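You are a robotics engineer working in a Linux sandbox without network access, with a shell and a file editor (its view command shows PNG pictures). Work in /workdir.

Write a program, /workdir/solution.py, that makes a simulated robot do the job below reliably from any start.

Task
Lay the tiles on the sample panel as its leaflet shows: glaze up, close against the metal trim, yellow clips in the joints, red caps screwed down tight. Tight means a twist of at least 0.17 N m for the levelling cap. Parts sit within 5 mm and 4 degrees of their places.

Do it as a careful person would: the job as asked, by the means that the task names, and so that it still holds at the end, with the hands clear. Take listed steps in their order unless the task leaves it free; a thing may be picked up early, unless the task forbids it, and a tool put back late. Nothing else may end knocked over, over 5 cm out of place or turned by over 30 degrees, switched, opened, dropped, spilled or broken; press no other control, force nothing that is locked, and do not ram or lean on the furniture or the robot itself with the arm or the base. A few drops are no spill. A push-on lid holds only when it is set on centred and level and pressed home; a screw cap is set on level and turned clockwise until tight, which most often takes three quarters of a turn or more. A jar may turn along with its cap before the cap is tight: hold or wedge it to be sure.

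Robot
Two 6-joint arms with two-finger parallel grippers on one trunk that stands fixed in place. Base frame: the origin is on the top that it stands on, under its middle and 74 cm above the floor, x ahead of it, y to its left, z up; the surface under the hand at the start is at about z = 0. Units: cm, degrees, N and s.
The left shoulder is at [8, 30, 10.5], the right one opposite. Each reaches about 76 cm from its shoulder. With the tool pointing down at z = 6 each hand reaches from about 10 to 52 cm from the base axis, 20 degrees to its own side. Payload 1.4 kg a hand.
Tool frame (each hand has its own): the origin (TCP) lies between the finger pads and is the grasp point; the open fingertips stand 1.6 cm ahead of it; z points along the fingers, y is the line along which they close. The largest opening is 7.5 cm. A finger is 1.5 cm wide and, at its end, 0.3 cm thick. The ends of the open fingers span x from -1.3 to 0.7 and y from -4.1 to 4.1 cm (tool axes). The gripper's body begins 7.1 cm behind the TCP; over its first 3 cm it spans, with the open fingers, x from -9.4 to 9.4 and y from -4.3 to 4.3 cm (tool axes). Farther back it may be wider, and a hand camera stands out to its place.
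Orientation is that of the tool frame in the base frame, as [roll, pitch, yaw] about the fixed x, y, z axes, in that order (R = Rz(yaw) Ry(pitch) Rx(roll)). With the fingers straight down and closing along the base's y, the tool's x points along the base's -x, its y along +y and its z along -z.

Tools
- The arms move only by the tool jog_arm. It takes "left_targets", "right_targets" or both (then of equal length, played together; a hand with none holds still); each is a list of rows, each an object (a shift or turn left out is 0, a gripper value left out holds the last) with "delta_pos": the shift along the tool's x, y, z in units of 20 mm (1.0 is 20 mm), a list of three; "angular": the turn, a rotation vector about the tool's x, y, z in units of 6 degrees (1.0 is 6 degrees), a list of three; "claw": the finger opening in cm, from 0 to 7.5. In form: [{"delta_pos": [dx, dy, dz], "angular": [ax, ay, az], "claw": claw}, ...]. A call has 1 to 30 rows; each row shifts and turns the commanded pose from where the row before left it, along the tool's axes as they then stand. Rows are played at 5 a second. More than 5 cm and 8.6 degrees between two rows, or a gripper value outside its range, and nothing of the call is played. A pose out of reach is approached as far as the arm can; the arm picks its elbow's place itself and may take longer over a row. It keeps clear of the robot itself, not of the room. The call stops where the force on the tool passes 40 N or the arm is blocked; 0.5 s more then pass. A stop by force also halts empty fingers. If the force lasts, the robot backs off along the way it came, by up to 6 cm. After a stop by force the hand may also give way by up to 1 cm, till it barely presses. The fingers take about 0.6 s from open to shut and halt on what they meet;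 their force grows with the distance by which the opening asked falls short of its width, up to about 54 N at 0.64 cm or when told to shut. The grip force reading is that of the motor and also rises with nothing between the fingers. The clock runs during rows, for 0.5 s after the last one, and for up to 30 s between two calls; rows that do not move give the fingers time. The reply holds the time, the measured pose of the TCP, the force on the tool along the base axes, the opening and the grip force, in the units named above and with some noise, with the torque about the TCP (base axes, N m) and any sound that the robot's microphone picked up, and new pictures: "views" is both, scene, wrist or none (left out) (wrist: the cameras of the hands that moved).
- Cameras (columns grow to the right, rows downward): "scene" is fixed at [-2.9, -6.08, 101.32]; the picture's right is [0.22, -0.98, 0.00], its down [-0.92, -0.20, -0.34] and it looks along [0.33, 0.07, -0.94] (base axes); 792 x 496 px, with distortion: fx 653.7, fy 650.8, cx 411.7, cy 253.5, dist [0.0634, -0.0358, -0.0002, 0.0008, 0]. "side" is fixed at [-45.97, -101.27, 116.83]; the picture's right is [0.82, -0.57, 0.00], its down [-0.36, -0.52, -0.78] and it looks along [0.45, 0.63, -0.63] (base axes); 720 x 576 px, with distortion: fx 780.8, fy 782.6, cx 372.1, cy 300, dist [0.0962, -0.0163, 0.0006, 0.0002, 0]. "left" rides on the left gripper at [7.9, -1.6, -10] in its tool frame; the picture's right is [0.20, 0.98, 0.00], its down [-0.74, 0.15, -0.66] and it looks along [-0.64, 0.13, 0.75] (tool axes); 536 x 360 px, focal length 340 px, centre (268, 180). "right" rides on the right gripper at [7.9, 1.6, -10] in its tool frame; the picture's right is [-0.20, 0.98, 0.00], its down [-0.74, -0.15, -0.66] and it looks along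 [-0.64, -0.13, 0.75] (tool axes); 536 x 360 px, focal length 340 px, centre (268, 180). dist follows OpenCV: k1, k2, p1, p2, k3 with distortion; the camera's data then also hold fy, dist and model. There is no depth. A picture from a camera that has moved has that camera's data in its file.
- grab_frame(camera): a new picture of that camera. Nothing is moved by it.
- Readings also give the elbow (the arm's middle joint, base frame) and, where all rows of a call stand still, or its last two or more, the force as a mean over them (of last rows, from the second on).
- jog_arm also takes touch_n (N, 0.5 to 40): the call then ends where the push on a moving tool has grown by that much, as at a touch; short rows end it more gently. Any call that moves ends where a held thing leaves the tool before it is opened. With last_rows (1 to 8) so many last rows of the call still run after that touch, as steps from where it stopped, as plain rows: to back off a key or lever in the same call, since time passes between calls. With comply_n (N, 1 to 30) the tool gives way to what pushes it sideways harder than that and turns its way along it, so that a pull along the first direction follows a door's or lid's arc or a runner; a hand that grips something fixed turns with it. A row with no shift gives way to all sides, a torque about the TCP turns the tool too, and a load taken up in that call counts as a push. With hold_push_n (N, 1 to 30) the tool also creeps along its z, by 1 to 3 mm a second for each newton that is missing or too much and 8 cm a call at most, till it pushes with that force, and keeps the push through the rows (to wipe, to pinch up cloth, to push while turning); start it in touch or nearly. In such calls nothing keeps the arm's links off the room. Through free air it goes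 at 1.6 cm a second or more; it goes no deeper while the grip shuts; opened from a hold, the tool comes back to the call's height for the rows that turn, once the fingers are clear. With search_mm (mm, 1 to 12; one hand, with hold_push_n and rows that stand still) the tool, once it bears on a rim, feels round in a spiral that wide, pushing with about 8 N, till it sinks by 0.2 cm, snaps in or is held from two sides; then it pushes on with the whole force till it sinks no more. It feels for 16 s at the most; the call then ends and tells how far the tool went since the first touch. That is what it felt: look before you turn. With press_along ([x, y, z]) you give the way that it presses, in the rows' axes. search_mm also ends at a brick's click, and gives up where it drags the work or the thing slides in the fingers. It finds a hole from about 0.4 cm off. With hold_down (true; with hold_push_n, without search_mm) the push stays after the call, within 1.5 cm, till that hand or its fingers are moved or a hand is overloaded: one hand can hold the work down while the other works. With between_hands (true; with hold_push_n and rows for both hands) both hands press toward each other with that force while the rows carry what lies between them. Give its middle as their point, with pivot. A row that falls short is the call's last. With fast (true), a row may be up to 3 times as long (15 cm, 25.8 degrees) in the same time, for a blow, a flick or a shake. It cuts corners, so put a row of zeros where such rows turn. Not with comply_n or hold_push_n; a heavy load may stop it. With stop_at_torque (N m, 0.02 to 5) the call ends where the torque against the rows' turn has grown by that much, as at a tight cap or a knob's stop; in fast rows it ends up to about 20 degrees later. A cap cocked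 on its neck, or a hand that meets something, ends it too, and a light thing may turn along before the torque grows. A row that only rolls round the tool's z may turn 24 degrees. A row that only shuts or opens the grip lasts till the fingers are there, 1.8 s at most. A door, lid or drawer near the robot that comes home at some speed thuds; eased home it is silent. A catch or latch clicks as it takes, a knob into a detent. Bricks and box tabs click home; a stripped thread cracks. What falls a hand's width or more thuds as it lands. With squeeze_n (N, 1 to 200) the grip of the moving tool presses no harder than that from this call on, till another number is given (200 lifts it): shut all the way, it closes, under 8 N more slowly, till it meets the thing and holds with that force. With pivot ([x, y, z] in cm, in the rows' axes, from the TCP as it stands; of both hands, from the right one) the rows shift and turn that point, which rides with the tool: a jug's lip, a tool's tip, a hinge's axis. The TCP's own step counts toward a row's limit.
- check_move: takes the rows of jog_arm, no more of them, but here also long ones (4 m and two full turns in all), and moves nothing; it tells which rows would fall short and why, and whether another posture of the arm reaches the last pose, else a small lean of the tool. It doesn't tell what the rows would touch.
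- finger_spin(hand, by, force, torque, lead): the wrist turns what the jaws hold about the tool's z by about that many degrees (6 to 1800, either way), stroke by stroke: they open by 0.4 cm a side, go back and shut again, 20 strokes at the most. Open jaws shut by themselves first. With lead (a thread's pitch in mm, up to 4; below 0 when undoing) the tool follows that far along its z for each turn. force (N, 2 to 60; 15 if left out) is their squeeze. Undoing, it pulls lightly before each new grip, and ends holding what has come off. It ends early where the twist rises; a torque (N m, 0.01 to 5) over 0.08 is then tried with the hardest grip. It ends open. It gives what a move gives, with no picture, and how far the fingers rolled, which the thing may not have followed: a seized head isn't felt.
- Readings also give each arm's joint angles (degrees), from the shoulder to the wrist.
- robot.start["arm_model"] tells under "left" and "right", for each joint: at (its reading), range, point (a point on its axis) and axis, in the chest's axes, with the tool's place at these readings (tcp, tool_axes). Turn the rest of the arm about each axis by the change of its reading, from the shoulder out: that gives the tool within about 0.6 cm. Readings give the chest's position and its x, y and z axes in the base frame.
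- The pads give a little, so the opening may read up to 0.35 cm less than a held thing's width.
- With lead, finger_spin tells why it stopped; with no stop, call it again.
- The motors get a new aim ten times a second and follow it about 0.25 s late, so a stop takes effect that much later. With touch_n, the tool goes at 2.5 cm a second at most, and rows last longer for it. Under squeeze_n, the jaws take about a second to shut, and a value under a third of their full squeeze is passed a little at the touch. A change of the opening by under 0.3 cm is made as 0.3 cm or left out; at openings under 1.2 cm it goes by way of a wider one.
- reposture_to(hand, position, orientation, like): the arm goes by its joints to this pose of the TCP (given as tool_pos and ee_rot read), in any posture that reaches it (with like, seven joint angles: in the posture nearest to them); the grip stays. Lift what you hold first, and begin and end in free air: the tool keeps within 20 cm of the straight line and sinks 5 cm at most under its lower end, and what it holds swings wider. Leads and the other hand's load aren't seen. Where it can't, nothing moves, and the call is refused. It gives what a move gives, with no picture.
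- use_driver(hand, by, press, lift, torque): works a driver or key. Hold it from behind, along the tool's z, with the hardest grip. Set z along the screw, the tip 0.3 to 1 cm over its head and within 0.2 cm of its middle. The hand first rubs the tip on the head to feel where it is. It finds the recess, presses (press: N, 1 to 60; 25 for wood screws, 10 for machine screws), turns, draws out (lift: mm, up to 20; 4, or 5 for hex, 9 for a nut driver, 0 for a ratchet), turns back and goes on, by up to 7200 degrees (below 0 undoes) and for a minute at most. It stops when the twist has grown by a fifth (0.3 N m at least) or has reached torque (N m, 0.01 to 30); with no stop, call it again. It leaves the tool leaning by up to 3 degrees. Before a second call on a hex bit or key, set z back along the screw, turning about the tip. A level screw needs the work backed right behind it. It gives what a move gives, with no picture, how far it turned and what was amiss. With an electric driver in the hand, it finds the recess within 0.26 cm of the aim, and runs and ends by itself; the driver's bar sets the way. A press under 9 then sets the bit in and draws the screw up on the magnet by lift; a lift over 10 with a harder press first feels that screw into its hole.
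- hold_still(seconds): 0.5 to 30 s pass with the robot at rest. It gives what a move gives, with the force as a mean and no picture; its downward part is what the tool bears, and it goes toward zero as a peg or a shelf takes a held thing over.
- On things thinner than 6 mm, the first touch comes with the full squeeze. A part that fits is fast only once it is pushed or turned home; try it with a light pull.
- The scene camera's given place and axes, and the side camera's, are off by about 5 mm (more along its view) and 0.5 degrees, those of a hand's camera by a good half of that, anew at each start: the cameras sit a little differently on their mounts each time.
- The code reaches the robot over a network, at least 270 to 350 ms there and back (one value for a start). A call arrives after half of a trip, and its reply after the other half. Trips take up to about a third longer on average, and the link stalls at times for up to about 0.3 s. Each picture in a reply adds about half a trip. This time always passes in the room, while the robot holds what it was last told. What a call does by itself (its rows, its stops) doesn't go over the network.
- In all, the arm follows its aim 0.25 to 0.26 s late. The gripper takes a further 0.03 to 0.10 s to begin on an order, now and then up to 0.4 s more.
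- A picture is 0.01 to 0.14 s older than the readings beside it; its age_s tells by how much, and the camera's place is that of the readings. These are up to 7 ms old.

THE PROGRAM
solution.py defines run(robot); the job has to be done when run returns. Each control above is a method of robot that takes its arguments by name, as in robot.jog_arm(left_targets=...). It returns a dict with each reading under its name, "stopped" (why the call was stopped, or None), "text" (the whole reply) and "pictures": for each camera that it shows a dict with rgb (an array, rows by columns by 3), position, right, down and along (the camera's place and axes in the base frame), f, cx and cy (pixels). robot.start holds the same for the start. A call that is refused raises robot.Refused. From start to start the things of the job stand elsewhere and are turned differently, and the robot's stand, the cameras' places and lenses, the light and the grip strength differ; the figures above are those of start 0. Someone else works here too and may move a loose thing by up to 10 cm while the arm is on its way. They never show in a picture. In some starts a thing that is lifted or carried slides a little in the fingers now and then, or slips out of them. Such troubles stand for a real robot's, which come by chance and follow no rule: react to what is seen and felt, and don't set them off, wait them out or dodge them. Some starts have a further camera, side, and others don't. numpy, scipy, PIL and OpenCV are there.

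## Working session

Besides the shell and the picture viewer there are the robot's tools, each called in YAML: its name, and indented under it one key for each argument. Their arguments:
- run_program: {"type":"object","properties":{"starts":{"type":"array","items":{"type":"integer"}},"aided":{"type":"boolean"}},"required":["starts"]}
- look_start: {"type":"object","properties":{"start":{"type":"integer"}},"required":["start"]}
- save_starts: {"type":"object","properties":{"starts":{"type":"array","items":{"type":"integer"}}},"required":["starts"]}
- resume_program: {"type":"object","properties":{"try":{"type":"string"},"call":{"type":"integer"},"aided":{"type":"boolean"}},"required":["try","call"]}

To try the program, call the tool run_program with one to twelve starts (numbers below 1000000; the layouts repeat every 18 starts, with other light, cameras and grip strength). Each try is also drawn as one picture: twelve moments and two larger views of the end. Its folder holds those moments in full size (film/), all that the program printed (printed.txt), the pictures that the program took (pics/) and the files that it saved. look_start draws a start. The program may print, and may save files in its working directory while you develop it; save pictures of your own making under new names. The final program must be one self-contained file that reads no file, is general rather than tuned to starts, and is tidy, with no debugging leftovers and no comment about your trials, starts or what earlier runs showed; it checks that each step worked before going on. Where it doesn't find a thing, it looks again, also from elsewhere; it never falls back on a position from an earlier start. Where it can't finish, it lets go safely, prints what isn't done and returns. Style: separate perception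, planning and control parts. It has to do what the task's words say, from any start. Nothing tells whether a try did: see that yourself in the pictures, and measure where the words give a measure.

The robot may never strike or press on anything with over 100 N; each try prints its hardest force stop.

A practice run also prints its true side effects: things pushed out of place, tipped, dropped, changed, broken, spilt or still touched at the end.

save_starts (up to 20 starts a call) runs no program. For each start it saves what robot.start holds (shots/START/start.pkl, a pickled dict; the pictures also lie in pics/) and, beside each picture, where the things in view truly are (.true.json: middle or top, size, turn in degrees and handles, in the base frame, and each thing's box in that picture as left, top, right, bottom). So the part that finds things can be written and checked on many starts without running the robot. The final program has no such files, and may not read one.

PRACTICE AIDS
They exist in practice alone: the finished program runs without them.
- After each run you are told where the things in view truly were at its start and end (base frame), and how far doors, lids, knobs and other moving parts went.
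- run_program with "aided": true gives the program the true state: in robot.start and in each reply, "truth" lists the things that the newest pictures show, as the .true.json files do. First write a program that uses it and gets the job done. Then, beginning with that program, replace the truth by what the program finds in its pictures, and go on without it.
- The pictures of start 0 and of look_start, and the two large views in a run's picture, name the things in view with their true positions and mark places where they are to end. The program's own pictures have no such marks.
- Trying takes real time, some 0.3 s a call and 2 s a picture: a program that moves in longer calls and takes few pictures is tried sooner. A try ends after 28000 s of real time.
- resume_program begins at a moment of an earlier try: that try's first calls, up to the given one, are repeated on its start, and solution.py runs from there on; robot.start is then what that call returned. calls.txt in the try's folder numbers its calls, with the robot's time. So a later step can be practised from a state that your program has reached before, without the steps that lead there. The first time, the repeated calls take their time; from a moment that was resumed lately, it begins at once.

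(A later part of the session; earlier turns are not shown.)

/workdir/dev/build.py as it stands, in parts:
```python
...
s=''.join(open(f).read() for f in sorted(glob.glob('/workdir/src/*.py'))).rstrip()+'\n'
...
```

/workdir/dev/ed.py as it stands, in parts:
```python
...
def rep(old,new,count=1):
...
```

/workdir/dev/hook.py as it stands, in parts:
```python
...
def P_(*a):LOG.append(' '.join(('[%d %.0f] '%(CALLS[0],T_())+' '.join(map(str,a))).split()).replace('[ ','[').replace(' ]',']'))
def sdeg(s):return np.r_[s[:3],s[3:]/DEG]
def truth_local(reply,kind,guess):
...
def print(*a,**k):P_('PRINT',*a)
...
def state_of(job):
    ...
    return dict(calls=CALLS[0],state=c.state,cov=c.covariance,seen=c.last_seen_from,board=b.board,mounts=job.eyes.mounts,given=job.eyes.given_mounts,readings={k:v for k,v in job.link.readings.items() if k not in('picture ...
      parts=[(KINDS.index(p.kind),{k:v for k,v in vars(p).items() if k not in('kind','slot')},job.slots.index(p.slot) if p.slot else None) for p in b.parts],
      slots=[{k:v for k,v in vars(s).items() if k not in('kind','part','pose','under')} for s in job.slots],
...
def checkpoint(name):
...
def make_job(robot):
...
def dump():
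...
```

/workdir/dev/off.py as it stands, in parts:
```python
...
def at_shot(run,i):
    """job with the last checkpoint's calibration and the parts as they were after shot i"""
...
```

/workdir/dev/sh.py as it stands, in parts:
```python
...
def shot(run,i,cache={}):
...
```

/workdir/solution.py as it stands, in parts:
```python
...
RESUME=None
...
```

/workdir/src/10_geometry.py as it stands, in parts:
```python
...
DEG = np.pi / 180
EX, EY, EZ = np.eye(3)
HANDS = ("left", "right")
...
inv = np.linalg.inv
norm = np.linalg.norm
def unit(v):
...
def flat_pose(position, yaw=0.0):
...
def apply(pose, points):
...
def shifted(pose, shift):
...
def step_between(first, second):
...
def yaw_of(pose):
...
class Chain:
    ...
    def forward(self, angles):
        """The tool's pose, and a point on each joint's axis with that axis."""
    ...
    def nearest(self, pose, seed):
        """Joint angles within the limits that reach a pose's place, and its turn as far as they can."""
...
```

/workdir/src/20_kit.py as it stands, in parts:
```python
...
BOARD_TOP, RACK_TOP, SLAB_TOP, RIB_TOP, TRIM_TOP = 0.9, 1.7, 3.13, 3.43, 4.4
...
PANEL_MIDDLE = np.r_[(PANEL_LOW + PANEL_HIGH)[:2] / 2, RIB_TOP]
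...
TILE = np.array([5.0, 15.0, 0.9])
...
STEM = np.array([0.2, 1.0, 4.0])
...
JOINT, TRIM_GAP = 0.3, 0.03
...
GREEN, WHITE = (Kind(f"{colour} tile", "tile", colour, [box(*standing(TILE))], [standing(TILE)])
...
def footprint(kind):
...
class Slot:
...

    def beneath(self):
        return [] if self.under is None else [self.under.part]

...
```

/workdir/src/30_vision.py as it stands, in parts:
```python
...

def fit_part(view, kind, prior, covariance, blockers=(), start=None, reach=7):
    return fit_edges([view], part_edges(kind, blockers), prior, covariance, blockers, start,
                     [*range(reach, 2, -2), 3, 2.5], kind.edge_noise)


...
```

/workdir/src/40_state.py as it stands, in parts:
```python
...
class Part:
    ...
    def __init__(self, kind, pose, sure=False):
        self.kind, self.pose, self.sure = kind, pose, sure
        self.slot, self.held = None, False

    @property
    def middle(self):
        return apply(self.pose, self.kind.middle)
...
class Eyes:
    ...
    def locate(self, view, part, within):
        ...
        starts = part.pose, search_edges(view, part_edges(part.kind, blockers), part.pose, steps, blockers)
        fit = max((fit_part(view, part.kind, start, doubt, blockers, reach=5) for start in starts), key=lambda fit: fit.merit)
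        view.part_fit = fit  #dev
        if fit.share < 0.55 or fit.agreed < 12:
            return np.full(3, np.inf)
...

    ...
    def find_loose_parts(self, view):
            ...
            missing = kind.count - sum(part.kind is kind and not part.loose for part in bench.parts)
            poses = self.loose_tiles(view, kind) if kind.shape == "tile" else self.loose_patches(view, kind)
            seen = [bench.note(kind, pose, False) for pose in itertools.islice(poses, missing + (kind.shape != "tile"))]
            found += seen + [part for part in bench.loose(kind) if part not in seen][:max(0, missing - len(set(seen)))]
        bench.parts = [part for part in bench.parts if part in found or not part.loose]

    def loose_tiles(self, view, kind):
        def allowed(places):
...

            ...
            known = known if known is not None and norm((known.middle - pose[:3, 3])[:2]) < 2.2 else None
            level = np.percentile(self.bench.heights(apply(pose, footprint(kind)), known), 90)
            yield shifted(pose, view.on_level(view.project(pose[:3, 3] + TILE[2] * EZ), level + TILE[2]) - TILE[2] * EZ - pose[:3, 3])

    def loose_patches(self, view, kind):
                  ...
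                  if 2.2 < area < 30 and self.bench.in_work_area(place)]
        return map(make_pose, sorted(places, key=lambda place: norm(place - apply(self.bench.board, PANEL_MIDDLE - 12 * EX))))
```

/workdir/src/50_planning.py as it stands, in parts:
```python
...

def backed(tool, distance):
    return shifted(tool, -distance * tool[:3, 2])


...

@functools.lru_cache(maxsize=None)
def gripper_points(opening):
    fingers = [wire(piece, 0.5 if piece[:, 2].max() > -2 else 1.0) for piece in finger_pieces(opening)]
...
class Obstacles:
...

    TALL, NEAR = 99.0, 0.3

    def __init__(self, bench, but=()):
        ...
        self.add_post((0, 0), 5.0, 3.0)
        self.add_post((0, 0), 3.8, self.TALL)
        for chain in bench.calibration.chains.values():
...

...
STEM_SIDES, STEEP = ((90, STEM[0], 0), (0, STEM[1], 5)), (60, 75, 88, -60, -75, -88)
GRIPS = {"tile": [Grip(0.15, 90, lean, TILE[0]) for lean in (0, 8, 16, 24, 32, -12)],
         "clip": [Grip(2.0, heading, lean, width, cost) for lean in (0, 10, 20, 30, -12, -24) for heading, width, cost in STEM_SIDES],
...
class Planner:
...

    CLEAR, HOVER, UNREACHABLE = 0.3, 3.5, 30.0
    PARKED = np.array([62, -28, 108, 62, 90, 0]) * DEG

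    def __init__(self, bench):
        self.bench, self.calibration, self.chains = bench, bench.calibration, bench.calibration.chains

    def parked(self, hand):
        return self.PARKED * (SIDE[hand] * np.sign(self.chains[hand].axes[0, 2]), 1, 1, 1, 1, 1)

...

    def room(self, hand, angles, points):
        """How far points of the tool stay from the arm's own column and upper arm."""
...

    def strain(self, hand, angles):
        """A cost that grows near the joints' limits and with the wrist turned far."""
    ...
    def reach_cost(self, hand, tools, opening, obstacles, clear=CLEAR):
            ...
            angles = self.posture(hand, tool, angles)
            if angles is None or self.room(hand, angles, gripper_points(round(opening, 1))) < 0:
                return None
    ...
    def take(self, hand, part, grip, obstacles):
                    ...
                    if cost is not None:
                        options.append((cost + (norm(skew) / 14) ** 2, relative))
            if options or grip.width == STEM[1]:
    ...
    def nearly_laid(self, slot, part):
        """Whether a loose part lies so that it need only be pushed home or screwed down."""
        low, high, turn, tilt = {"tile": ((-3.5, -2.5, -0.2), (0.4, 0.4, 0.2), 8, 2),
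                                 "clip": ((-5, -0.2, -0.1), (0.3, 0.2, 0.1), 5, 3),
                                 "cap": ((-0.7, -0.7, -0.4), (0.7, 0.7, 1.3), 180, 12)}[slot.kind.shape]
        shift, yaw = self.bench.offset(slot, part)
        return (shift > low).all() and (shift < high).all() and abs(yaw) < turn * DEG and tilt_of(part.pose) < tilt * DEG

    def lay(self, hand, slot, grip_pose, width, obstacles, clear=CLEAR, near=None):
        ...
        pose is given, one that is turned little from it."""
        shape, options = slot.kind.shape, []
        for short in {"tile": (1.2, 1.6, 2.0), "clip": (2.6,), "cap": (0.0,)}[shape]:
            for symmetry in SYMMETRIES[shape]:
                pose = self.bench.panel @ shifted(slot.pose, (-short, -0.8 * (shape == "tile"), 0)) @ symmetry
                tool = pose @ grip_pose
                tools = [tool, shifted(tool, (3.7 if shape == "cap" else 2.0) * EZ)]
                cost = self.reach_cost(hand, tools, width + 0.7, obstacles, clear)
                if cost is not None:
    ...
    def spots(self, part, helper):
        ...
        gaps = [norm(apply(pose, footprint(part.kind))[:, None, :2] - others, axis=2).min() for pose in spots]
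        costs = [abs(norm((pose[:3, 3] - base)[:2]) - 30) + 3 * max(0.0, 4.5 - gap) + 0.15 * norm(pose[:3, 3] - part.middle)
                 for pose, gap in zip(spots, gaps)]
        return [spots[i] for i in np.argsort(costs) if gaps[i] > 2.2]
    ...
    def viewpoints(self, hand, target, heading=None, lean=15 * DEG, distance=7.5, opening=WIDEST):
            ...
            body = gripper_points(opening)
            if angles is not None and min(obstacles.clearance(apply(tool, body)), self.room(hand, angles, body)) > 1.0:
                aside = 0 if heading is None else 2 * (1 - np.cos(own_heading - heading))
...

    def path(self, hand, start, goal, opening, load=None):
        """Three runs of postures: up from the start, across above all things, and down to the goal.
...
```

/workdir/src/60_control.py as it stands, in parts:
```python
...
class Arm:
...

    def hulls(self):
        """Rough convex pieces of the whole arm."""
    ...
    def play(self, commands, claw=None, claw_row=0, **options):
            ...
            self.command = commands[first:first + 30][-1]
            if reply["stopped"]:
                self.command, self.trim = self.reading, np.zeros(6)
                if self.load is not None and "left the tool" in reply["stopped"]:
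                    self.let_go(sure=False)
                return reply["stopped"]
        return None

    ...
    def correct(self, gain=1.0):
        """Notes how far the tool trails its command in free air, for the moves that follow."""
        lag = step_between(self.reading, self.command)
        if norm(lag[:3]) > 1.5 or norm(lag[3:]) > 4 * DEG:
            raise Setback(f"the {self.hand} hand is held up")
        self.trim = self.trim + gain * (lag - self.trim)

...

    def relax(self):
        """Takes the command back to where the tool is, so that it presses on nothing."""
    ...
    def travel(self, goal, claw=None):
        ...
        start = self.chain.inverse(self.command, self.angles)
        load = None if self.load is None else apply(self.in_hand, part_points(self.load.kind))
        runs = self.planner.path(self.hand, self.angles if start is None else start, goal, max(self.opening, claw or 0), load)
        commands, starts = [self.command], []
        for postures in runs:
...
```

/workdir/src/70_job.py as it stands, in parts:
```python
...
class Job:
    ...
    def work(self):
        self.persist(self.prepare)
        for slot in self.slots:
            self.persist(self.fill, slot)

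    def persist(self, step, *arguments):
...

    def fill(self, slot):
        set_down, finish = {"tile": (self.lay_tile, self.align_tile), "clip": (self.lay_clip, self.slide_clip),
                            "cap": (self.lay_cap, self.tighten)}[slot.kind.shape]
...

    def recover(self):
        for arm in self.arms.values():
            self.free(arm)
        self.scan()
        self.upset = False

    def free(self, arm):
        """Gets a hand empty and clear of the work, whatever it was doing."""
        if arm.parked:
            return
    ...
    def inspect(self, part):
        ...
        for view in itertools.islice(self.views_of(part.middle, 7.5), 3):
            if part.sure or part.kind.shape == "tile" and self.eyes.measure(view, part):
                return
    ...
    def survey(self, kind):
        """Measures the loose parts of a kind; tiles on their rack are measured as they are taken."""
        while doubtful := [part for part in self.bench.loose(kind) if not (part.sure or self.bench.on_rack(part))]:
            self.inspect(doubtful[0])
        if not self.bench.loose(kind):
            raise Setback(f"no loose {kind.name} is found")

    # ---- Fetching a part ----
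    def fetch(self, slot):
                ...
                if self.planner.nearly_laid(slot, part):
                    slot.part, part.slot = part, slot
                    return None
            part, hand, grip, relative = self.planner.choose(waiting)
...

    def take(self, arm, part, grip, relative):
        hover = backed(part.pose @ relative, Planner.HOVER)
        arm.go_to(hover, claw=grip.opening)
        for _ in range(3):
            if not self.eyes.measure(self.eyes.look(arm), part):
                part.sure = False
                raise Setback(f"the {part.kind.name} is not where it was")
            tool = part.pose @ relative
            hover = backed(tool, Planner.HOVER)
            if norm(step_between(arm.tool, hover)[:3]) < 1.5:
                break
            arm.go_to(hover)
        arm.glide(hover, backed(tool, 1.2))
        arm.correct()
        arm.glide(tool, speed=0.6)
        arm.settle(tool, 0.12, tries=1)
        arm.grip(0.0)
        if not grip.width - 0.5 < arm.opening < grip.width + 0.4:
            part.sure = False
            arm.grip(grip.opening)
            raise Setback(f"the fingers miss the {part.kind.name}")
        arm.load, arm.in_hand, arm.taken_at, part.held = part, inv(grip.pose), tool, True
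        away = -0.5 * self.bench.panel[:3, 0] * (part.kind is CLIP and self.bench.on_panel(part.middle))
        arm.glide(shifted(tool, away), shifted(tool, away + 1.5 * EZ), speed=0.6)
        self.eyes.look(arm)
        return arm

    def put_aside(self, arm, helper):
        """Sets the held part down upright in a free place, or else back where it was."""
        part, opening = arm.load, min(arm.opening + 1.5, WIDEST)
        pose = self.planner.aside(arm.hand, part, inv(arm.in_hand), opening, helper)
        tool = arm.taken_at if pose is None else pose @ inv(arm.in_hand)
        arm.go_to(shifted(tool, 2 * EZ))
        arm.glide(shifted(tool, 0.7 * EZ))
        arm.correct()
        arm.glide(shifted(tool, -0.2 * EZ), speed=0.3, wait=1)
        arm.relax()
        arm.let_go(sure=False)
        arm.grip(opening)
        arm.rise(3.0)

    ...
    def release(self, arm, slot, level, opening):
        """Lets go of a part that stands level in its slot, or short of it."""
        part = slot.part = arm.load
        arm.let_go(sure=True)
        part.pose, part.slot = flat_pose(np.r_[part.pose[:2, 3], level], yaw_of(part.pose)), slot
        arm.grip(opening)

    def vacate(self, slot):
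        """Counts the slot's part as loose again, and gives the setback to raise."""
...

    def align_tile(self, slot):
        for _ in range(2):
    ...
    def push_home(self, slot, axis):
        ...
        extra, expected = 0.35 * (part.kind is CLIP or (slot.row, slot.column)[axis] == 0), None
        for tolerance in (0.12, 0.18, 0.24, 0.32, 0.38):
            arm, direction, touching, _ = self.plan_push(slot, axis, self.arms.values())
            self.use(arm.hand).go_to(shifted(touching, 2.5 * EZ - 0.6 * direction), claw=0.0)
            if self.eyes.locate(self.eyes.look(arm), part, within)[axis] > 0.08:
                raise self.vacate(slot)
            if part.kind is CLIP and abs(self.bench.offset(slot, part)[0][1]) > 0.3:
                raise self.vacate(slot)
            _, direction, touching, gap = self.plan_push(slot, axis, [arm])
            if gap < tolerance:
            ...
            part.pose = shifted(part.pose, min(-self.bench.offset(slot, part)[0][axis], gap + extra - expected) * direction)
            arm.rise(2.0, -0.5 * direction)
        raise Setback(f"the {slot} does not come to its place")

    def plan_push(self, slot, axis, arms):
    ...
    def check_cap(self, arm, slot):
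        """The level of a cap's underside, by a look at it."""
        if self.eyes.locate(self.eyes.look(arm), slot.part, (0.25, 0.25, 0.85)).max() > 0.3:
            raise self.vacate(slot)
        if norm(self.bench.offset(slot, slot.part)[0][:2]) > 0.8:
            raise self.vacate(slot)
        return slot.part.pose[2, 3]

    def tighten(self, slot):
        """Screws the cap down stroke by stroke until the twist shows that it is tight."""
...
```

View /workdir/dev/m.png

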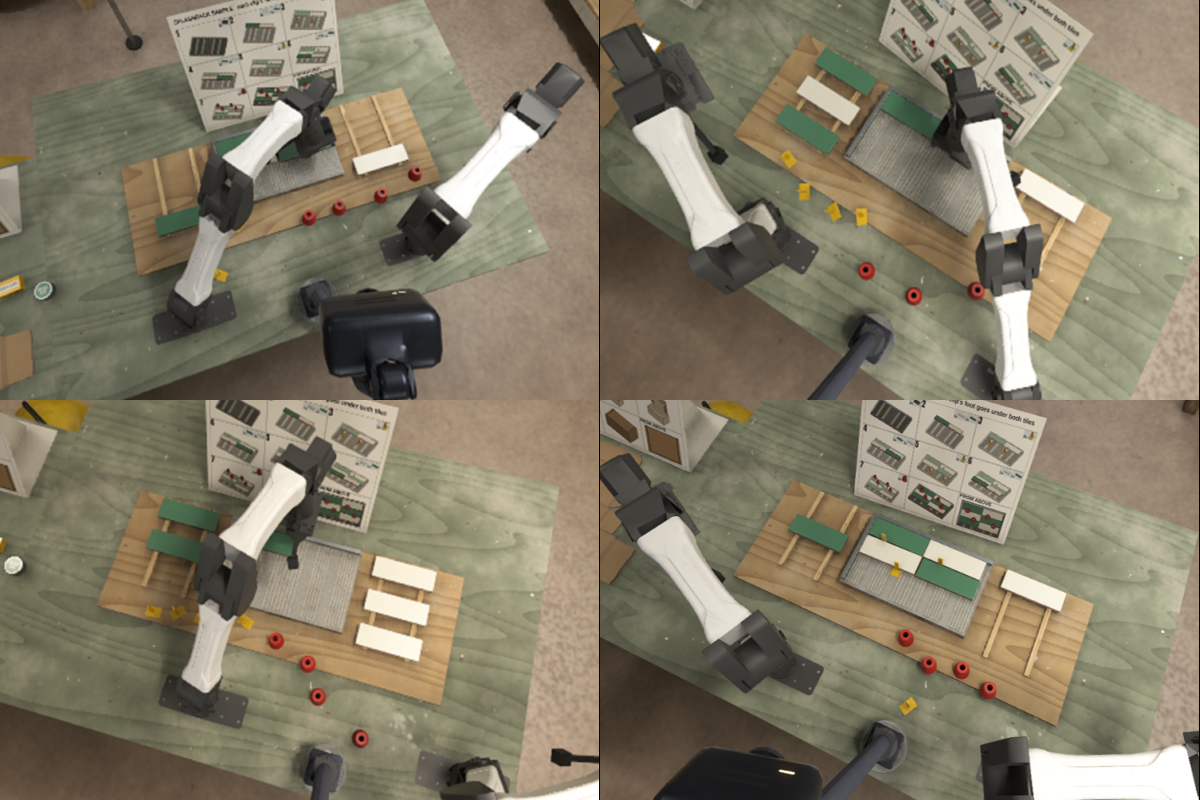

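```bash
cd /workdir && cat dev/ed.py && grep -n "^HANDS\|^SIDE\|^import\|^from" src/10_geometry.py && cat > /tmp/e1.py <<'E'
import sys;sys.path.insert(0,'/workdir/dev')
from ed import rep
rep('''    TALL, NEAR = 99.0, 0.3
''','''    TALL, NEAR, POST = 99.0, 0.3, 3.8
''')
rep("self.add_post((0, 0), 3.8, self.TALL)","self.add_post((0, 0), self.POST, self.TALL)")
rep('''@functools.lru_cache(maxsize=None)
def gripper_points''','''def distance_to(points, corners):
    """The least distance from any of the points to a line through the corners."""
    gaps = []
    for first, second in zip(corners, corners[1:]):
        share = np.clip((points - first) @ (second - first) / norm(second - first) ** 2, 0, 1)
        gaps.append(norm(points - first - np.outer(share, second - first), axis=1).min())
    return min(gaps)


@functools.lru_cache(maxsize=None)
def gripper_points''')
rep('''    CLEAR, HOVER, UNREACHABLE = 0.3, 3.5, 30.0
    PARKED = np.array([62, -28, 108, 62, 90, 0]) * DEG

    def __init__(self, bench):
        self.bench, self.calibration, self.chains = bench, bench.calibration, bench.calibration.chains
''','''    CLEAR, HOVER, UNREACHABLE = 0.3, 3.5, 30.0
    TILE_ASIDE = 1.4
    PARKED = np.array([62, -10, 102, 74, 90, 0]) * DEG

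    def __init__(self, bench):
        self.bench, self.calibration, self.chains = bench, bench.calibration, bench.calibration.chains
        self.other_arm = {hand: self.skeleton(other, self.parked(other)) for hand, other in zip(HANDS, HANDS[::-1])}
''')
a=open('/workdir/src/50_planning.py').read()
i=a.index('    def room(self');j=a.index('    def strain(self')
rep(a[i:j],'''    def skeleton(self, hand, angles):
        """An arm's foot, shoulder, elbow and wrist joints."""
        joints = self.chains[hand].forward(angles)[1]
        return np.vstack([joints[0] * (1, 1, 0), joints[1:]])

    def rooms(self, hand, angles, points):
        """The room between points of the tool and the arm's own column, between the arm and
        the other one, which is parked, and between its links and the post."""
        points, own = apply(self.chains[hand].forward(angles)[0], points), self.skeleton(hand, angles)
        links = np.linspace(own[2:-1], own[3:], 6).reshape(-1, 3)
        return np.array([distance_to(points, own[:3]) - 5.3,
                         min(distance_to(points, self.other_arm[hand]) - 7.0, distance_to(links, self.other_arm[hand]) - 11.5),
                         norm(links[:, :2], axis=1).min() - Obstacles.POST - 4.0])

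''')
rep("self.room(hand, angles, gripper_points(round(opening, 1))) < 0","self.rooms(hand, angles, gripper_points(round(opening, 1))).min() < 0")
rep("min(obstacles.clearance(apply(tool, body)), self.room(hand, angles, body)) > 1.0","min(obstacles.clearance(apply(tool, body)), *self.rooms(hand, angles, body)) > 1.0")
rep("options.append((cost + (norm(skew) / 14) ** 2, relative))","options.append((cost + (norm(skew) / 14) ** 2 + 3 * part.grips_tried.count((hand, grip)), relative))")
rep('''        self.slot, self.held = None, False

    @property
    def middle''','''        self.slot, self.held, self.grips_tried = None, False, []

    @property
    def middle''')
# nearly laid
rep('''        """Whether a loose part lies so that it need only be pushed home or screwed down."""
        low, high, turn, tilt = {"tile": ((-3.5, -2.5, -0.2), (0.4, 0.4, 0.2), 8, 2),
                                 "clip": ((-5, -0.2, -0.1), (0.3, 0.2, 0.1), 5, 3),
                                 "cap": ((-0.7, -0.7, -0.4), (0.7, 0.7, 1.3), 180, 12)}[slot.kind.shape]
        shift, yaw = self.bench.offset(slot, part)
''','''        """Whether a loose part lies so that it need only be pushed home or screwed down. A tile
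        that would have to cross a rib is rather taken again, as long as a finger fits behind it."""
        shift, yaw = self.bench.offset(slot, part)
        low, high, turn, tilt = {"tile": ((-3.5, -0.35 if shift[0] < -1.0 else -2.5, -0.2), (0.5, 0.5, 0.2), 8, 2),
                                 "clip": ((-5, -0.2, -0.1), (0.5, 0.2, 0.1), 5, 3),
                                 "cap": ((-0.7, -0.7, -0.4), (0.7, 0.7, 1.3), 180, 12)}[slot.kind.shape]
''')
rep('''                pose = self.bench.panel @ shifted(slot.pose, (-short, -0.8 * (shape == "tile"), 0)) @ symmetry
                tool = pose @ grip_pose
                tools = [tool, shifted(tool, (3.7 if shape == "cap" else 2.0) * EZ)]
''','''                pose = self.bench.panel @ shifted(slot.pose, -short * EX) @ symmetry
                tools = [shifted(pose @ grip_pose, self.bench.panel[:3, :3] @ shift) for shift in ways]
''')
rep('''        shape, options = slot.kind.shape, []
        for short in''','''        shape, options = slot.kind.shape, []
        ways = {"tile": ((0, 0.4, 0.25), (0, -self.TILE_ASIDE, 0.25), (0, -self.TILE_ASIDE, 2.0)),
                "clip": ((0, 0, 0), (0, 0, 2.0)), "cap": ((0, 0, 0), (0, 0, 3.7))}[shape]
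        for short in''')
rep('''        costs = [abs(norm((pose[:3, 3] - base)[:2]) - 30) + 3 * max(0.0, 4.5 - gap) + 0.15 * norm(pose[:3, 3] - part.middle)
                 for pose, gap in zip(spots, gaps)]''','''        costs = [abs(norm((pose[:3, 3] - base)[:2]) - 30) + 3 * max(0.0, 4.5 - gap) + 0.15 * norm(pose[:3, 3] - part.middle)
                 + 2 * max(0.0, 17 - norm(pose[:2, 3])) for pose, gap in zip(spots, gaps)]''')
a=open('/workdir/src/50_planning.py').read()
i=a.index('    def path(self')
rep(a[i:],'''    def path(self, hand, start, goal, body):
        """Three runs of postures: up from the start, across above all things and round what is tall,
        and down to the goal. body holds the points of the gripper and its load in the tool's frame."""
        chain, obstacles = self.chains[hand], Obstacles(self.bench)
        way = step_between(chain.forward(start)[0], chain.forward(goal)[0])
        count = 2 + int(max(norm(way[:3]) / 1.2, np.abs(goal - start).max() / (4 * DEG)))
        line = start + np.linspace(0, 1, count)[:, None] * (goal - start)
        slope = 0.5 * np.maximum(np.abs(np.subtract.outer(np.arange(count), np.arange(count))) - 1, 0)
        pillars = np.array([chain.base, self.other_arm[hand][0], np.zeros(3)])

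        def moved(angles, height, *outwards):
            pose = chain.forward(angles)[0]
            shift = height * EZ + sum(by * unit((pose[:3, 3] - pillar) * (1, 1, 0)) for by, pillar in zip(outwards, pillars))
            return chain.nearest(shifted(pose, shift), angles) if norm(shift) > 0.01 else angles

        def needs_at(angles):
            points, rooms = apply(self.calibration.tool(hand, angles), body), self.rooms(hand, angles, body)
            rooms[2] = min(rooms[2], norm(points[:, :2], axis=1).min() - Obstacles.POST - 1.0)
            return np.r_[obstacles.lift(points, 1.2, 1.5), -rooms]

        across, detours = line, np.zeros((count, 4))
        for attempt in range(7):
            needs = np.array([needs_at(angles) for angles in across])
            needs[[0, -1], 1:] = 0
            if needs.max() < 0.25 + 0.15 * attempt:
                break
            detours = (np.maximum(needs, 0) + detours - slope[:, :, None]).max(1)
            detours[[0, -1], 1:] = 0
            across = [moved(angles, *detour) for angles, detour in zip(line, detours)]
        else:
            raise Setback("no clear path is found")
        up, down = ([moved(end, height) for height in np.linspace(0, top, 2 + int(top))] if top > 0.05 else []
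                    for end, top in ((start, detours[0, 0]), (goal, detours[-1, 0])))
        return up, across, down[::-1]
''')
# control
rep('''        load = None if self.load is None else apply(self.in_hand, part_points(self.load.kind))
        runs = self.planner.path(self.hand, self.angles if start is None else start, goal, max(self.opening, claw or 0), load)
''','''        openings = np.unique(np.linspace(self.opening, self.opening if claw is None else claw, 3).round(1))
        body = [gripper_points(opening) for opening in openings]
        body += [] if self.load is None else [apply(self.in_hand, part_points(self.load.kind))]
        runs = self.planner.path(self.hand, self.angles if start is None else start, goal, np.vstack(body))
''')
rep('''            if reply["stopped"]:
                self.command, self.trim = self.reading, np.zeros(6)
                if self.load is not None and "left the tool" in reply["stopped"]:
                    self.let_go(sure=False)
                return reply["stopped"]
''','''            stop = reply["stopped"] or "out of reach" in reply["text"] and "a pose is out of reach"
            if stop:
                self.command, self.trim = self.reading, np.zeros(6)
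                if self.load is not None and "left the tool" in stop:
                    self.let_go(sure=False)
                return stop
''')
rep('''    def relax(self):''','''    def feel(self, tool, direction):
        """Goes to a pose and on along a direction until something holds the tool back."""
        former = -np.inf
        for ahead in np.arange(0.4, 2.5, 0.5):
            self.glide(shifted(tool, ahead * direction), speed=0.4)
            past = (self.tool - tool)[:3, 3] @ direction
            if ahead - past > 0.8 or ahead - past > 0.5 and past - former < 0.22:
                return
            former = past
        raise Setback(f"the {self.hand} hand feels nothing in its way")

    def relax(self):''')
# vision
rep('''def fit_part(view, kind, prior, covariance, blockers=(), start=None, reach=7):
    return fit_edges([view], part_edges(kind, blockers), prior, covariance, blockers, start,
                     [*range(reach, 2, -2), 3, 2.5], kind.edge_noise)''','''def fit_part(view, kind, prior, covariance, blockers=(), start=None, reach=7, noise=0.0):
    return fit_edges([view], part_edges(kind, blockers), prior, covariance, blockers, start,
                     [*range(reach, 2, -2), 3, 2.5], max(noise, kind.edge_noise))''')
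rep('''        fit = max((fit_part(view, part.kind, start, doubt, blockers, reach=5) for start in starts), key=lambda fit: fit.merit)
        view.part_fit = fit  #dev
        if fit.share < 0.55 or fit.agreed < 12:''','''        fit = max((fit_part(view, part.kind, start, doubt, blockers, reach=5, noise=1.9) for start in starts), key=lambda fit: fit.merit)
        view.part_fit = fit  #dev
        if fit.share < (0.45 if part.kind.shape == "tile" else 0.55) or fit.agreed < 12:''')
rep("level = np.percentile(self.bench.heights(apply(pose, footprint(kind)), known), 90)","level = np.percentile(self.bench.heights(apply(pose, footprint(kind)), known), 96)")
E
python /tmp/e1.py; grep -c "out of reach" runs/023_start{6,7,10,1}/log.txt; python - <<'E'
import pickle,glob
for f in sorted(glob.glob('/workdir/runs/023_*/trace.pkl')):
    T=pickle.load(open(f,'rb'));o=[(n,[l for l in r['text'].split('\n') if 'out of reach' in l or 'leant' in l]) for n,c,k,r,cm in T if 'out of reach' in r['text'] or 'leant' in r['text']]
    print(f[18:27],len(o),[(n,l[0][55:170]) for n,l in o[:3]])
E
```

```text
import glob
def rep(old,new,count=1):
    hits=[f for f in sorted(glob.glob('/workdir/src/*.py'))+['/workdir/dev/hook.py'] if old in open(f).read()]
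    assert len(hits)==1,(hits,old[:80])
    s=open(hits[0]).read();assert count==0 or s.count(old)==count,(s.count(old),old[:80]);open(hits[0],'w').write(s.replace(old,new))
6:import contextlib
7:import copy
8:import functools
9:import itertools
11:import cv2
12:import numpy as np
13:from scipy.ndimage import gaussian_filter1d
21:HANDS = ("left", "right")
22:SIDE = {"left": 1, "right": -1}
runs/023_start6/log.txt:0
runs/023_start7/log.txt:0
runs/023_start10/log.txt:0
runs/023_start1/log.txt:0
start1/tr 0 []
start10/t 0 []
start13/t 0 []
start14/t 0 []
start2/tr 0 []
start3/tr 0 []
start4/tr 0 []
start5/tr 8 [(120, 'an: row 8 (row 8: the arm would meet the other arm; short by 0.7 cm and 1.0 degrees)'), (153, 'an: row 7 (row 7: the arm would meet the other arm; short by 2.2 cm and 3.0 degrees)'), (161, 'an: row 8 (row 8: the arm would meet the other arm; short by 0.6 cm and 1.0 degrees)')]
start6/tr 0 []
start7/tr 1 [(97, "n: row 5 (row 5: the arm would meet the robot's body; short by 0.5 cm and 2.0 degrees)")]
start8/tr 8 [(280, 'an: row 6 (row 6: the arm would meet the other arm; short by 2.9 cm and 4.0 degrees)'), (288, 'an: row 6 (row 6: the arm would meet the other arm; short by 3.0 cm and 4.0 degrees)'), (296, 'an: row 6 (row 6: the arm would meet the other arm; short by 2.9 cm and 4.0 degrees)')]
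start9/tr 0 []
```

```bash
cd /workdir && cat > /tmp/e2.py <<'E'
import sys;sys.path.insert(0,'/workdir/dev')
from ed import rep
rep('''            stop = reply["stopped"] or "out of reach" in reply["text"] and "a pose is out of reach"
''','''            stop = reply["stopped"] or "out of reach" in reply["text"] and self.held_up and "a pose is out of reach"
''')
rep('''    def hulls(self):''','''    @property
    def held_up(self):
        lag = step_between(self.reading, self.command)
        return norm(lag[:3]) > 1.5 or norm(lag[3:]) > 4 * DEG

    def hulls(self):''')
rep('''        lag = step_between(self.reading, self.command)
        if norm(lag[:3]) > 1.5 or norm(lag[3:]) > 4 * DEG:
            raise Setback(f"the {self.hand} hand is held up")
        self.trim = self.trim + gain * (lag - self.trim)''','''        if self.held_up:
            raise Setback(f"the {self.hand} hand is held up")
        self.trim = self.trim + gain * (step_between(self.reading, self.command) - self.trim)''')
a=open('/workdir/src/70_job.py').read()
def part(s,e):
    a=open('/workdir/src/70_job.py').read();return a[a.index(s):a.index(e)]
rep(part('    def take(self, arm','    def put_aside'),'''    def take(self, arm, part, grip, relative):
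        """Measures a part from above, grips it and lifts it. A tile that the fingertips hold too
        high or too low is gripped once more."""
        part.grips_tried.append((arm.hand, grip))
        arm.go_to(backed(part.pose @ relative, Planner.HOVER), claw=grip.opening)
        for _ in range(3):
            if not self.eyes.measure(self.eyes.look(arm), part):
                part.sure = False
                raise Setback(f"the {part.kind.name} is not where it was")
            tool = part.pose @ relative
            hover = backed(tool, Planner.HOVER)
            if norm(step_between(arm.tool, hover)[:3]) < 1.5:
                break
            arm.go_to(hover)
        arm.glide(hover, backed(tool, 1.2))
        arm.correct()
        self.close_on(arm, part, grip, tool)
        if part.kind.shape == "tile":
            self.eyes.look(arm)
            too_high = fingertip_level(inv(arm.in_hand)) - fingertip_level(grip.pose)
            if abs(too_high) > 0.25:
                arm.let_go(sure=True)
                arm.grip(grip.opening)
                tool = shifted(tool, -np.clip(too_high, -0.6, 0.5) * EZ)
                self.close_on(arm, part, grip, tool)
        away = -0.5 * self.bench.panel[:3, 0] * (part.kind is CLIP and self.bench.on_panel(part.middle))
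        arm.glide(shifted(tool, away), shifted(tool, away + (2.2 if part.kind.shape == "tile" else 1.5) * EZ), speed=0.6)
        self.eyes.look(arm)
        return arm

    def close_on(self, arm, part, grip, tool):
        arm.glide(tool, speed=0.6)
        arm.settle(tool, 0.12, tries=1)
        arm.grip(0.0)
        if not grip.width - 0.5 < arm.opening < grip.width + 0.4:
            part.sure = False
            arm.grip(grip.opening)
            raise Setback(f"the fingers miss the {part.kind.name}")
        arm.load, arm.in_hand, arm.taken_at, part.held = part, inv(grip.pose), tool, True

''')
rep('''def backed(tool, distance):''','''def fingertip_level(tool):
    return apply(tool, np.array([(-BLADE, 0, FINGERTIP), (BLADE, 0, FINGERTIP)]))[:, 2].min()


def backed(tool, distance):''')
rep('[Grip(0.15, 90, lean, TILE[0]) for lean in (0, 8, 16, 24, 32, -12)]','[Grip(0.22 + 0.005 * abs(lean), 90, lean, TILE[0]) for lean in (0, 8, 16, 24, 32, -12)]')
rep(part('    def vacate(self','    def align_tile'),'''    def confirm(self, slot):
        """Looks at a laid part from other sides, after it did not show as expected."""
        within = 0.7, 0.7, 0.85 * (slot.kind is CAP)
        for view in itertools.islice(self.views_of(slot.part.middle, 7.5), 3):
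            if self.eyes.locate(view, slot.part, within)[:2].max() < 0.1:
                return
        raise self.vacate(slot, "is not seen where it was laid")

    def vacate(self, slot, fault):
        """Counts the slot's part as loose again, and gives the setback to raise."""
        slot.part.sure = False
        slot.clear()
        return Setback(f"the {slot} {fault}")

    # ---- Tiles ----

    def lay_tile(self, arm, slot):
        """Moves the tile to the left just above the ribs, which it might catch on, until it meets the
        trim or its neighbour. Sets it down there, a finger's room short of its place."""
        local, left = self.bring(arm, slot, np.array([0, -Planner.TILE_ASIDE, 1.6])), self.bench.panel[:3, 1]

        def at(aside, height):
            return self.holding(arm, shifted(local, (0, aside, height)))

        def lower(aside, height):
            arm.glide(at(aside, height), speed=0.4, wait=1)
            if (arm.tool @ arm.in_hand)[2, 3] > RIB_TOP + max(height, 0.1) + 0.45:
                raise Setback(f"the {slot} does not go down")

        arm.correct()
        lower(-Planner.TILE_ASIDE, 0.4)
        arm.settle(at(-Planner.TILE_ASIDE, 0.4), 0.12, tries=2)
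        contact = (TRIM_GAP, JOINT)[slot.column] + 0.08
        arm.feel(at(contact, 0.4), left)
        pose = arm.tool @ arm.in_hand
        unseen = contact - (pose - self.bench.panel @ local)[:3, 3] @ left
        arm.in_hand = inv(arm.tool) @ shifted(pose, unseen * left)
        arm.glide(at(0, 0.4), speed=0.4)
        arm.settle(at(0, 0.4), 0.12, tries=2)
        lower(0, -0.1)
        arm.relax()
        self.release(arm, slot, RIB_TOP, TILE[0] + 0.7)
        arm.rise(1.8)

''')
rep('''    def beneath(self):''','''    def take_in(self, part):
        self.part, part.slot = part, self

    def clear(self):
        self.part.slot, self.part, self.done = None, None, False

    def beneath(self):''')
rep("                    slot.part, part.slot = part, slot\n","                    slot.take_in(part)\n")
rep('''        part = slot.part = arm.load
        arm.let_go(sure=True)
        part.pose, part.slot = flat_pose(np.r_[part.pose[:2, 3], level], yaw_of(part.pose)), slot
''','''        slot.take_in(arm.load)
        arm.let_go(sure=True)
        slot.part.pose = flat_pose(np.r_[slot.part.pose[:2, 3], level], yaw_of(slot.part.pose))
''')
rep('''        for tolerance in (0.12, 0.18, 0.24, 0.32, 0.38):
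            arm, direction, touching, _ = self.plan_push(slot, axis, self.arms.values())
            self.use(arm.hand).go_to(shifted(touching, 2.5 * EZ - 0.6 * direction), claw=0.0)
            if self.eyes.locate(self.eyes.look(arm), part, within)[axis] > 0.08:
                raise self.vacate(slot)
            if part.kind is CLIP and abs(self.bench.offset(slot, part)[0][1]) > 0.3:
                raise self.vacate(slot)
''','''        confirmed = False
        for tolerance in np.linspace((0.12, 0.22)[axis], 0.4, 6):
            arm, direction, touching, _ = self.plan_push(slot, axis, self.arms.values())
            self.use(arm.hand).go_to(shifted(touching, 2.5 * EZ - 0.6 * direction), claw=0.0)
            confirmed = self.eyes.locate(self.eyes.look(arm), part, within)[axis] > 0.08 and not confirmed
            if confirmed:
                self.confirm(slot)
                continue
            if part.kind is CLIP and abs(self.bench.offset(slot, part)[0][1]) > 0.3:
                raise self.vacate(slot, "stands beside its lane")
''')
rep('''            arm.rise(2.0, -0.5 * direction)
        raise Setback(f"the {slot} does not come to its place")
''','''            arm.rise(2.0, -0.5 * direction)
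        raise self.vacate(slot, "does not come to its place")
''')
rep('''        if self.eyes.locate(self.eyes.look(arm), slot.part, (0.25, 0.25, 0.85)).max() > 0.3:
            raise self.vacate(slot)
        if norm(self.bench.offset(slot, slot.part)[0][:2]) > 0.8:
            raise self.vacate(slot)
''','''        if self.eyes.locate(self.eyes.look(arm), slot.part, (0.25, 0.25, 0.85)).max() > 0.3:
            tool = arm.tool
            self.confirm(slot)
            self.use(arm.hand).go_to(tool, claw=self.AROUND_CAP)
        if norm(self.bench.offset(slot, slot.part)[0][:2]) > 0.8:
            raise self.vacate(slot, "stands beside its stem")
''')
E
python /tmp/e2.py; cat dev/build.py; python dev/tr.py runs/023_start7 96 98 | cut -c1-200; python - <<'E'
import pickle
T=pickle.load(open('/workdir/runs/023_start7/trace.pkl','rb'))
for n,c,k,r,cm in T:
    if n in(96,97):print({a:b for a,b in r.items() if 'angles' in a})
E
```

```text
import sys,glob,base64,zlib
# build.py final | build.py script.py [checkpoint.pkl]
s=''.join(open(f).read() for f in sorted(glob.glob('/workdir/src/*.py'))).rstrip()+'\n'
if sys.argv[1]=='final':s=''.join(l for l in s.splitlines(True) if '#dev' not in l)
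else:
    s+='\nRESUME=%r\n'%(base64.b64encode(zlib.compress(open(sys.argv[2],'rb').read())).decode() if len(sys.argv)>2 else None)
    s+=open('/workdir/dev/hook.py').read()+open(sys.argv[1]).read()
compile(s,'s','exec');open('/workdir/solution.py','w').write(s)
96 grab_frame {'camera': 'left'}
97 jog_ar l 6  3.0 t 198.6 [18.38, 32.56, 7.95] [169.4, 0.7, 128.9] lag [-0.39 -0.07 -0.16] [ 0.8 -1.2 -2.1] F [0.1, 0.6, 1.3] T [-0.04, 0.03, -0.02] w 3.04 0.0 
98 grab_frame {'camera': 'left'}
{}
{'left_joint angles': [11.7, -35.2, 0.0, 139.9, 68.1, 97.8, -39.8], 'right_joint angles': [-62.5, -27.8, 0.0, 108.0, 61.9, 89.5, 0.0]}
```

```bash
cd /workdir && cat > /tmp/e3.py <<'E'
import sys;sys.path.insert(0,'/workdir/dev')
from ed import rep
rep("if k not in('kind','slot')}","if k not in('kind','slot','grips_tried')}")
rep('''            return np.r_[obstacles.lift(points, 1.2, 1.5), -rooms]
''','''            return np.r_[max(obstacles.lift(points, 1.2, 1.5), floor - points[:, 2].min()), 0.5 - rooms]
''')
rep("norm(points[:, :2], axis=1).min() - Obstacles.POST - 1.0)","norm(points[:, :2], axis=1).min() - Obstacles.POST - 0.5)")
rep('''        pillars = np.array([chain.base, self.other_arm[hand][0], np.zeros(3)])
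''','''        pillars = np.array([chain.base, self.other_arm[hand][0], np.zeros(3)])
        floor = BOARD_TOP + STEM[2] + 1.0 if norm(way[:2]) > 9 else 0.0
''')
rep('''        and down to the goal. body holds the points of the gripper and its load in the tool's frame."""''',
'''        and down to the goal. A long way also clears parts that may have been moved. body holds the
        points of the gripper and its load in the tool's frame."""''')
rep('''        for slot in self.slots:
            self.persist(self.fill, slot)
''','''        for count in range(len(self.slots)):
            self.persist(self.fill_all, self.slots[:count + 1])
''')
rep('''    def fill(self, slot):
''','''    def fill_all(self, slots):
        for slot in slots:
            if not slot.done:
                self.fill(slot)

    def fill(self, slot):
''')
rep('''    def recover(self):
        for arm in self.arms.values():
            self.free(arm)
        self.scan()
''','''    def recover(self):
        """Starts afresh from a look over the bench. Clips that no tile holds yet are checked again."""
        for arm in self.arms.values():
            self.free(arm)
        self.scan()
        if not any(self.bench.on_panel(part.middle) for part in self.bench.loose(GREEN) + self.bench.loose(WHITE)):
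            for slot, cover in zip(self.slots, self.slots[2:]):
                slot.done &= slot.kind is not CLIP or cover.part is not None
''')
rep('''            if part.sure or part.kind.shape == "tile" and self.eyes.measure(view, part):''','''            if part.sure or self.eyes.measure(view, part):''')
rep('''        while doubtful := [part for part in self.bench.loose(kind) if not (part.sure or self.bench.on_rack(part))]:
            self.inspect(doubtful[0])
        if not self.bench.loose(kind):
            raise Setback(f"no loose {kind.name} is found")
''','''        for place in (None, *itertools.product((-30, -12), np.arange(-48, 20, 13))):
            if place is not None:
                for view in itertools.islice(self.views_of(apply(self.bench.board, (*place, RACK_TOP)), 13), 1):
                    for pose in itertools.islice(self.eyes.sightings(view, kind), 2):
                        self.bench.note(kind, pose, False)
            while doubtful := [part for part in self.bench.loose(kind) if not (part.sure or self.bench.on_rack(part))]:
                self.inspect(doubtful[0])
            if self.bench.loose(kind):
                return
        raise Setback(f"no loose {kind.name} is found")
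''')
rep('''        """Measures the loose parts of a kind; tiles on their rack are measured as they are taken."""''',
'''        """Measures the loose parts of a kind; tiles on their rack are measured as they are taken.
        While none is known, the hands' cameras search the bench."""''')
rep('''            poses = self.loose_tiles(view, kind) if kind.shape == "tile" else self.loose_patches(view, kind)
            seen = [bench.note(kind, pose, False) for pose in itertools.islice(poses, missing + (kind.shape != "tile"))]
''','''            spare = kind.shape != "tile" and missing == kind.count
            seen = [bench.note(kind, pose, False) for pose in itertools.islice(self.sightings(view, kind), missing + spare)]
''')
rep('''    def loose_tiles(self, view, kind):''','''    def sightings(self, view, kind):
        """Rough poses of what may be loose parts of a kind, the likeliest first."""
        return self.loose_tiles(view, kind) if kind.shape == "tile" else self.loose_patches(view, kind)

    def loose_tiles(self, view, kind):''')
rep('''        return map(make_pose, sorted(places, key=lambda place: norm(place - apply(self.bench.board, PANEL_MIDDLE - 12 * EX))))''',
'''        laid = [part.middle for part in self.bench.parts if part.kind is kind and part.slot is not None]
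        return map(make_pose, sorted(places, key=lambda place: (
            any(norm((place - middle)[:2]) < 3.5 for middle in laid), norm(place - apply(self.bench.board, PANEL_MIDDLE - 12 * EX)))))''')
E
python /tmp/e3.py; cat > dev/x1.py <<'E'


def run(robot):
    job=make_job(robot)
    try:
        try:
            if not RESUME:job.persist(job.prepare);checkpoint('prepared')
            for count in range(len(job.slots)):job.persist(job.fill_all,job.slots[:count+1])
        except Setback as s:print('Giving up',s)
        job.leave();print('done',sum(s.done for s in job.slots))
    except Exception:P_(traceback.format_exc())
    dump()
E
python - <<'E'
import sys;sys.path.insert(0,'/workdir/dev')
from ed import rep
rep('''_relax=Arm.relax''','''_feel=Arm.feel
def feel(self,tool,d):
    _feel(self,tool,d);P_('  feel past %.2f'%((self.tool-tool)[:3,3]@d),'lag',sdeg(step_between(self.reading,self.command))[:3],truth_local(self.link.readings,self.load.kind,self.tool@self.in_hand))
Arm.feel=feel
_relax=Arm.relax''')
E
python dev/build.py dev/x1.py; cat dev/t_plan.py; sed -n '/^def find_tiles/,$p' src/35_finders.py;  sed -n '/^def blobs/,/^def fit_blob/p' src/35_finders.py
```

```text
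from lib import *
from t_scene import truth
import time,sys
def world(s):
    d=pickle.load(open(f'../shots/{s}/start.pkl','rb'));th=truth(s)
    cal=Calibration(d);b=Bench(cal);pc=np.array([t['centre'] for t in th if 'panel' in t['name']][0])
    P=flat_pose((pc[0]+8.7,pc[1]+15.3,0));cal.place_panel(P);b.board=P
    for k,sg in((GREEN,1),(WHITE,-1)):
        for x in(7.5,-.7,-8.9):b.parts.append(Part(k,flat_pose((pc[0]+x,pc[1]+27.5*sg,1.75)),True))
    for t in th:
        k=CLIP if 'clip' in t['name'] else CAP if 'cap' in t['name'] else None
        if k is None:continue
        R=rotation((t['yaw']+90)*DEG*EZ)
        R=R@rotation(100*DEG*EX) if t['tilt']>60 else rotation(-t['tilt']*DEG*EY)@R
        b.parts.append(Part(k,make_pose(t['centre']-R[:,2]*(2 if k is CLIP else 1.5),R),True))
    return d,cal,b,Planner(b)
if __name__=='__main__':
  for s in map(int,sys.argv[1:]):
    d,cal,b,pl=world(s);slots=leaflet();o=str(s);t0=time.time()
    for i,sl in enumerate(slots):
        part,hand,grip,pose=pl.choose([x for x in slots[i:] if x.kind is sl.kind])
        if hand: o+=' %s%s%d%s'%(sl.kind.name[:2],hand[0].upper(),round(np.arcsin(-grip.pose[2,0]*-1)/DEG),'n' if grip.width==1 else '')
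        else: o+=' %s**(%.0f,%.0f)'%(sl.kind.name[:2],*part.pose[:2,3])
        part.pose=b.panel@sl.pose;part.slot=sl
    print(o,'%.0fs'%(time.time()-t0))
  print(pl.chains['left'].forward(pl.parked('left'))[:2])
def find_tiles(view, kind, allowed):
    """Poses of this colour's tiles in the scene picture, best first. allowed tells where to look."""
    top = TopView(view, RACK_TOP + TILE[2])
    tint = view.channel("green")

    def score(colour, green, free):
        rises = top.sides(colour, free, TILE, (-0.1, 0.35))
        inside = top.mean(green, 0.7 * TILE[:2])
        return (rises.min(0) + rises.mean(0)) / 2 * ((inside > 0.12) == (kind is GREEN))

    scores, yaws = top.best((view.channel(kind.colour), tint, view.free), score, np.arange(-90, 90, 3) * DEG)
    scores *= allowed(top.places)
    while True:
        pose, quality = top.pose_at(scores, yaws, RACK_TOP)
        if quality < 0.17:
            return
        yield pose
        scores *= (np.abs((top.places - pose[:2, 3]) @ pose[:2, :2]) > (3.5, 9)).any(2)


def blobs(view, mask, height):
    """The mask's patches as (a pixel of it, its place at that height, the area that it covers there)."""
    count, labels, stats, centres = cv2.connectedComponentsWithStats(mask.astype(np.uint8))
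    for label in np.flatnonzero(stats[:, cv2.CC_STAT_AREA] >= 30):
        if label:
            place = view.on_level(centres[label] + 0.5, height)
            depth = (place - view.pose[:3, 3]) @ view.pose[:3, 2]
            slant = depth / norm(place - view.pose[:3, 3])
            area = stats[label, cv2.CC_STAT_AREA] * (depth / view.focal[0]) ** 2 * slant
            yield labels == label, place, area


def fit_blob(view, kind, patch, level, blockers):
```

```bash
cd /workdir && python - <<'E'
import sys;sys.path.insert(0,'/workdir/dev')
from ed import rep
rep('''            spare = kind.shape != "tile" and missing == kind.count
            seen = [bench.note(kind, pose, False) for pose in itertools.islice(self.sightings(view, kind), missing + spare)]
''','''            poses = itertools.islice(self.sightings(view, kind), missing + (kind.shape != "tile"))
            seen = [bench.note(kind, pose, False) for pose in poses]
''')
rep('''        return map(make_pose, sorted(places, key=lambda place: (
            any(norm((place - middle)[:2]) < 3.5 for middle in laid), norm(place - apply(self.bench.board, PANEL_MIDDLE - 12 * EX)))))''',
'''        places = [place for place in places if all(norm((place - middle)[:2]) > 3 for middle in laid)]
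        return map(make_pose, sorted(places, key=lambda place: norm(place - apply(self.bench.board, PANEL_MIDDLE - 12 * EX))))''')
E
sed -n '/^class TopView/,/def mean/p' src/35_finders.py; cat > dev/t.py <<'E'
exec(open('/workdir/dev/sh.py').read().split("if __name__")[0]);exec(open('/workdir/dev/off.py').read())
for i in (6,7,12,13):
    job,s=at_shot('023_start8',i);_,v=shot('/workdir/runs/023_start8',i);t=time.time()
    print(i,s['tool'][:3,3],[(k.name[:2],p[:3,3].round(1)) for k in KINDS for p in itertools.islice(job.eyes.sightings(v,k),2)],'%.1f'%(time.time()-t))
E
python dev/t.py; cd dev; (python t_plan.py 0 1 2 3 4 5 6 7 8 > /tmp/p1.txt 2>&1 &  python t_plan.py 9 10 11 12 13 14 15 16 17 > /tmp/p2.txt 2>&1; wait); grep -v "^ *\[\|^(" /tmp/p1.txt /tmp/p2.txt -h
```

```text
class TopView:
    """A level plane of the bench as the scene camera sees it, drawn from straight above."""

    STEP, SIZE, MIDDLE = 0.25, 560, np.array([30.0, 5.0])

    def __init__(self, view, height):
        cells = np.moveaxis(np.indices((self.SIZE, self.SIZE)), 0, -1)
        self.places = self.MIDDLE + (cells - (self.SIZE - 1) / 2) * self.STEP
        self.pixels = view.project(np.dstack([self.places, np.full(cells.shape[:2], height)]))
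        self.height = height

    def mean(self, image, size, offset=(0, 0)):
6 [46.32 28.12  6.87] [] 1.4
7 [46.28 27.64  4.27] [] 1.5
12 [44.4  -1.08  8.14] [] 1.7
13 [ 37.78 -28.94   7.05] [('ca', array([ 21.7, -13.6,   0.9]))] 1.8
0 grL0 whR-16 clL12 clL-10 whL-24 grL-8 clL0 clL-10 grL-8 whR0 caL0 caL-12 caL0 caR-12 12s
1 grL0 whR-16 clL12 clL-10 whL-24 grL-8 clL0 clL-10 grL-8 whR0 caL0 caL-12 caL0 caR-12 10s
2 grL0 whR-16 clL0 clL-10 whL-24 grL-8 clL0 cl**(17,15) grL-8 whR0 caL0 caL-12 caL0 caR-12 12s
3 grL0 whR-16 clL0 clL-10 whL-24 grL-8 clL0 clR-10 grL-8 whR0 caL0 caL-12 caL0 caR-12 11s
4 grL0 whR-16 clL0 clL-10 whL-24 grL-8 clL0 clL-10 grL-8 whR0 caL0 caL-12 caL0 caR-12 10s
5 grL0 whR-16 clL12 clL-10 whL-24 grL-8 clL24 clL-10 grL-8 whR0 caL0 caL-12 caL0 caR-12 11s
6 grL0 whR-8 clL0 clL-10 whR-24 grL-16 clL0 clR0 grL0 whR0 caL-12 caR-12 caL0 caR0 11s
7 grL0 whR-16 clL12 clL-10 whL-24 grL-8 clL0 clR-10 grL-8 whR0 caL0 caL-12 caL0 caR-12 11s
8 grL-8 whR-8 clL0 clR-10 whR-16 grL-16 clL0 clR-30 grL0 whR0 caL-12 caR-12 caL-12 caR0 12s
9 grL0 whR-16 clL0 clL-10 whL-24 grL-8 clL24 cl**(18,13) grL-8 whR0 caL0 caL-12 caL0 caR-12 11s
10 grL0 whR-8 clL12 clL-10 whR-24 grL-16 clL0 clR0 grL0 whR0 caL-12 caR-12 caL0 caR0 10s
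11 grL0 whR-16 clL0 clL-10 whL-24 grL-8 clL0 clL-10 grL-8 whR0 caL0 caL-12 caL0 caR-12 12s
12 grL0 whR-16 clL0 clL-10 whL-24 grL-8 clL0 clR-10 grL-8 whR0 caL0 caL-12 caL0 caR-12 12s
13 grL0 whL-8 clL0 clL0 whL-16 grL-8 clL0 clL0 grL0 whR-16 caL0 caL-12 caL0 caL0 9s
14 grL0 whR-24 clL24 clL0 whL-16 grL-8 clL0 clL-10 grL0 whR0 caL0 caL-12 caL0 caR-12 11s
15 grL0 whR-16 clL12 clL-10 whL-24 grL-8 clL12 clL-10 grL-8 whR0 caL0 caL-12 caL0 caR-12 11s
16 grL0 whR-16 clL0 clL-10 whL-24 grL-8 clL0 clR-10 grL-8 whR0 caL0 caL-12 caL0 caR-12 12s
17 grL0 whR-16 clL0 clL-10 whL-24 grL-8 clL0 clL-10 grL-8 whR0 caL0 caL-12 caL0 caR-12 10s
```

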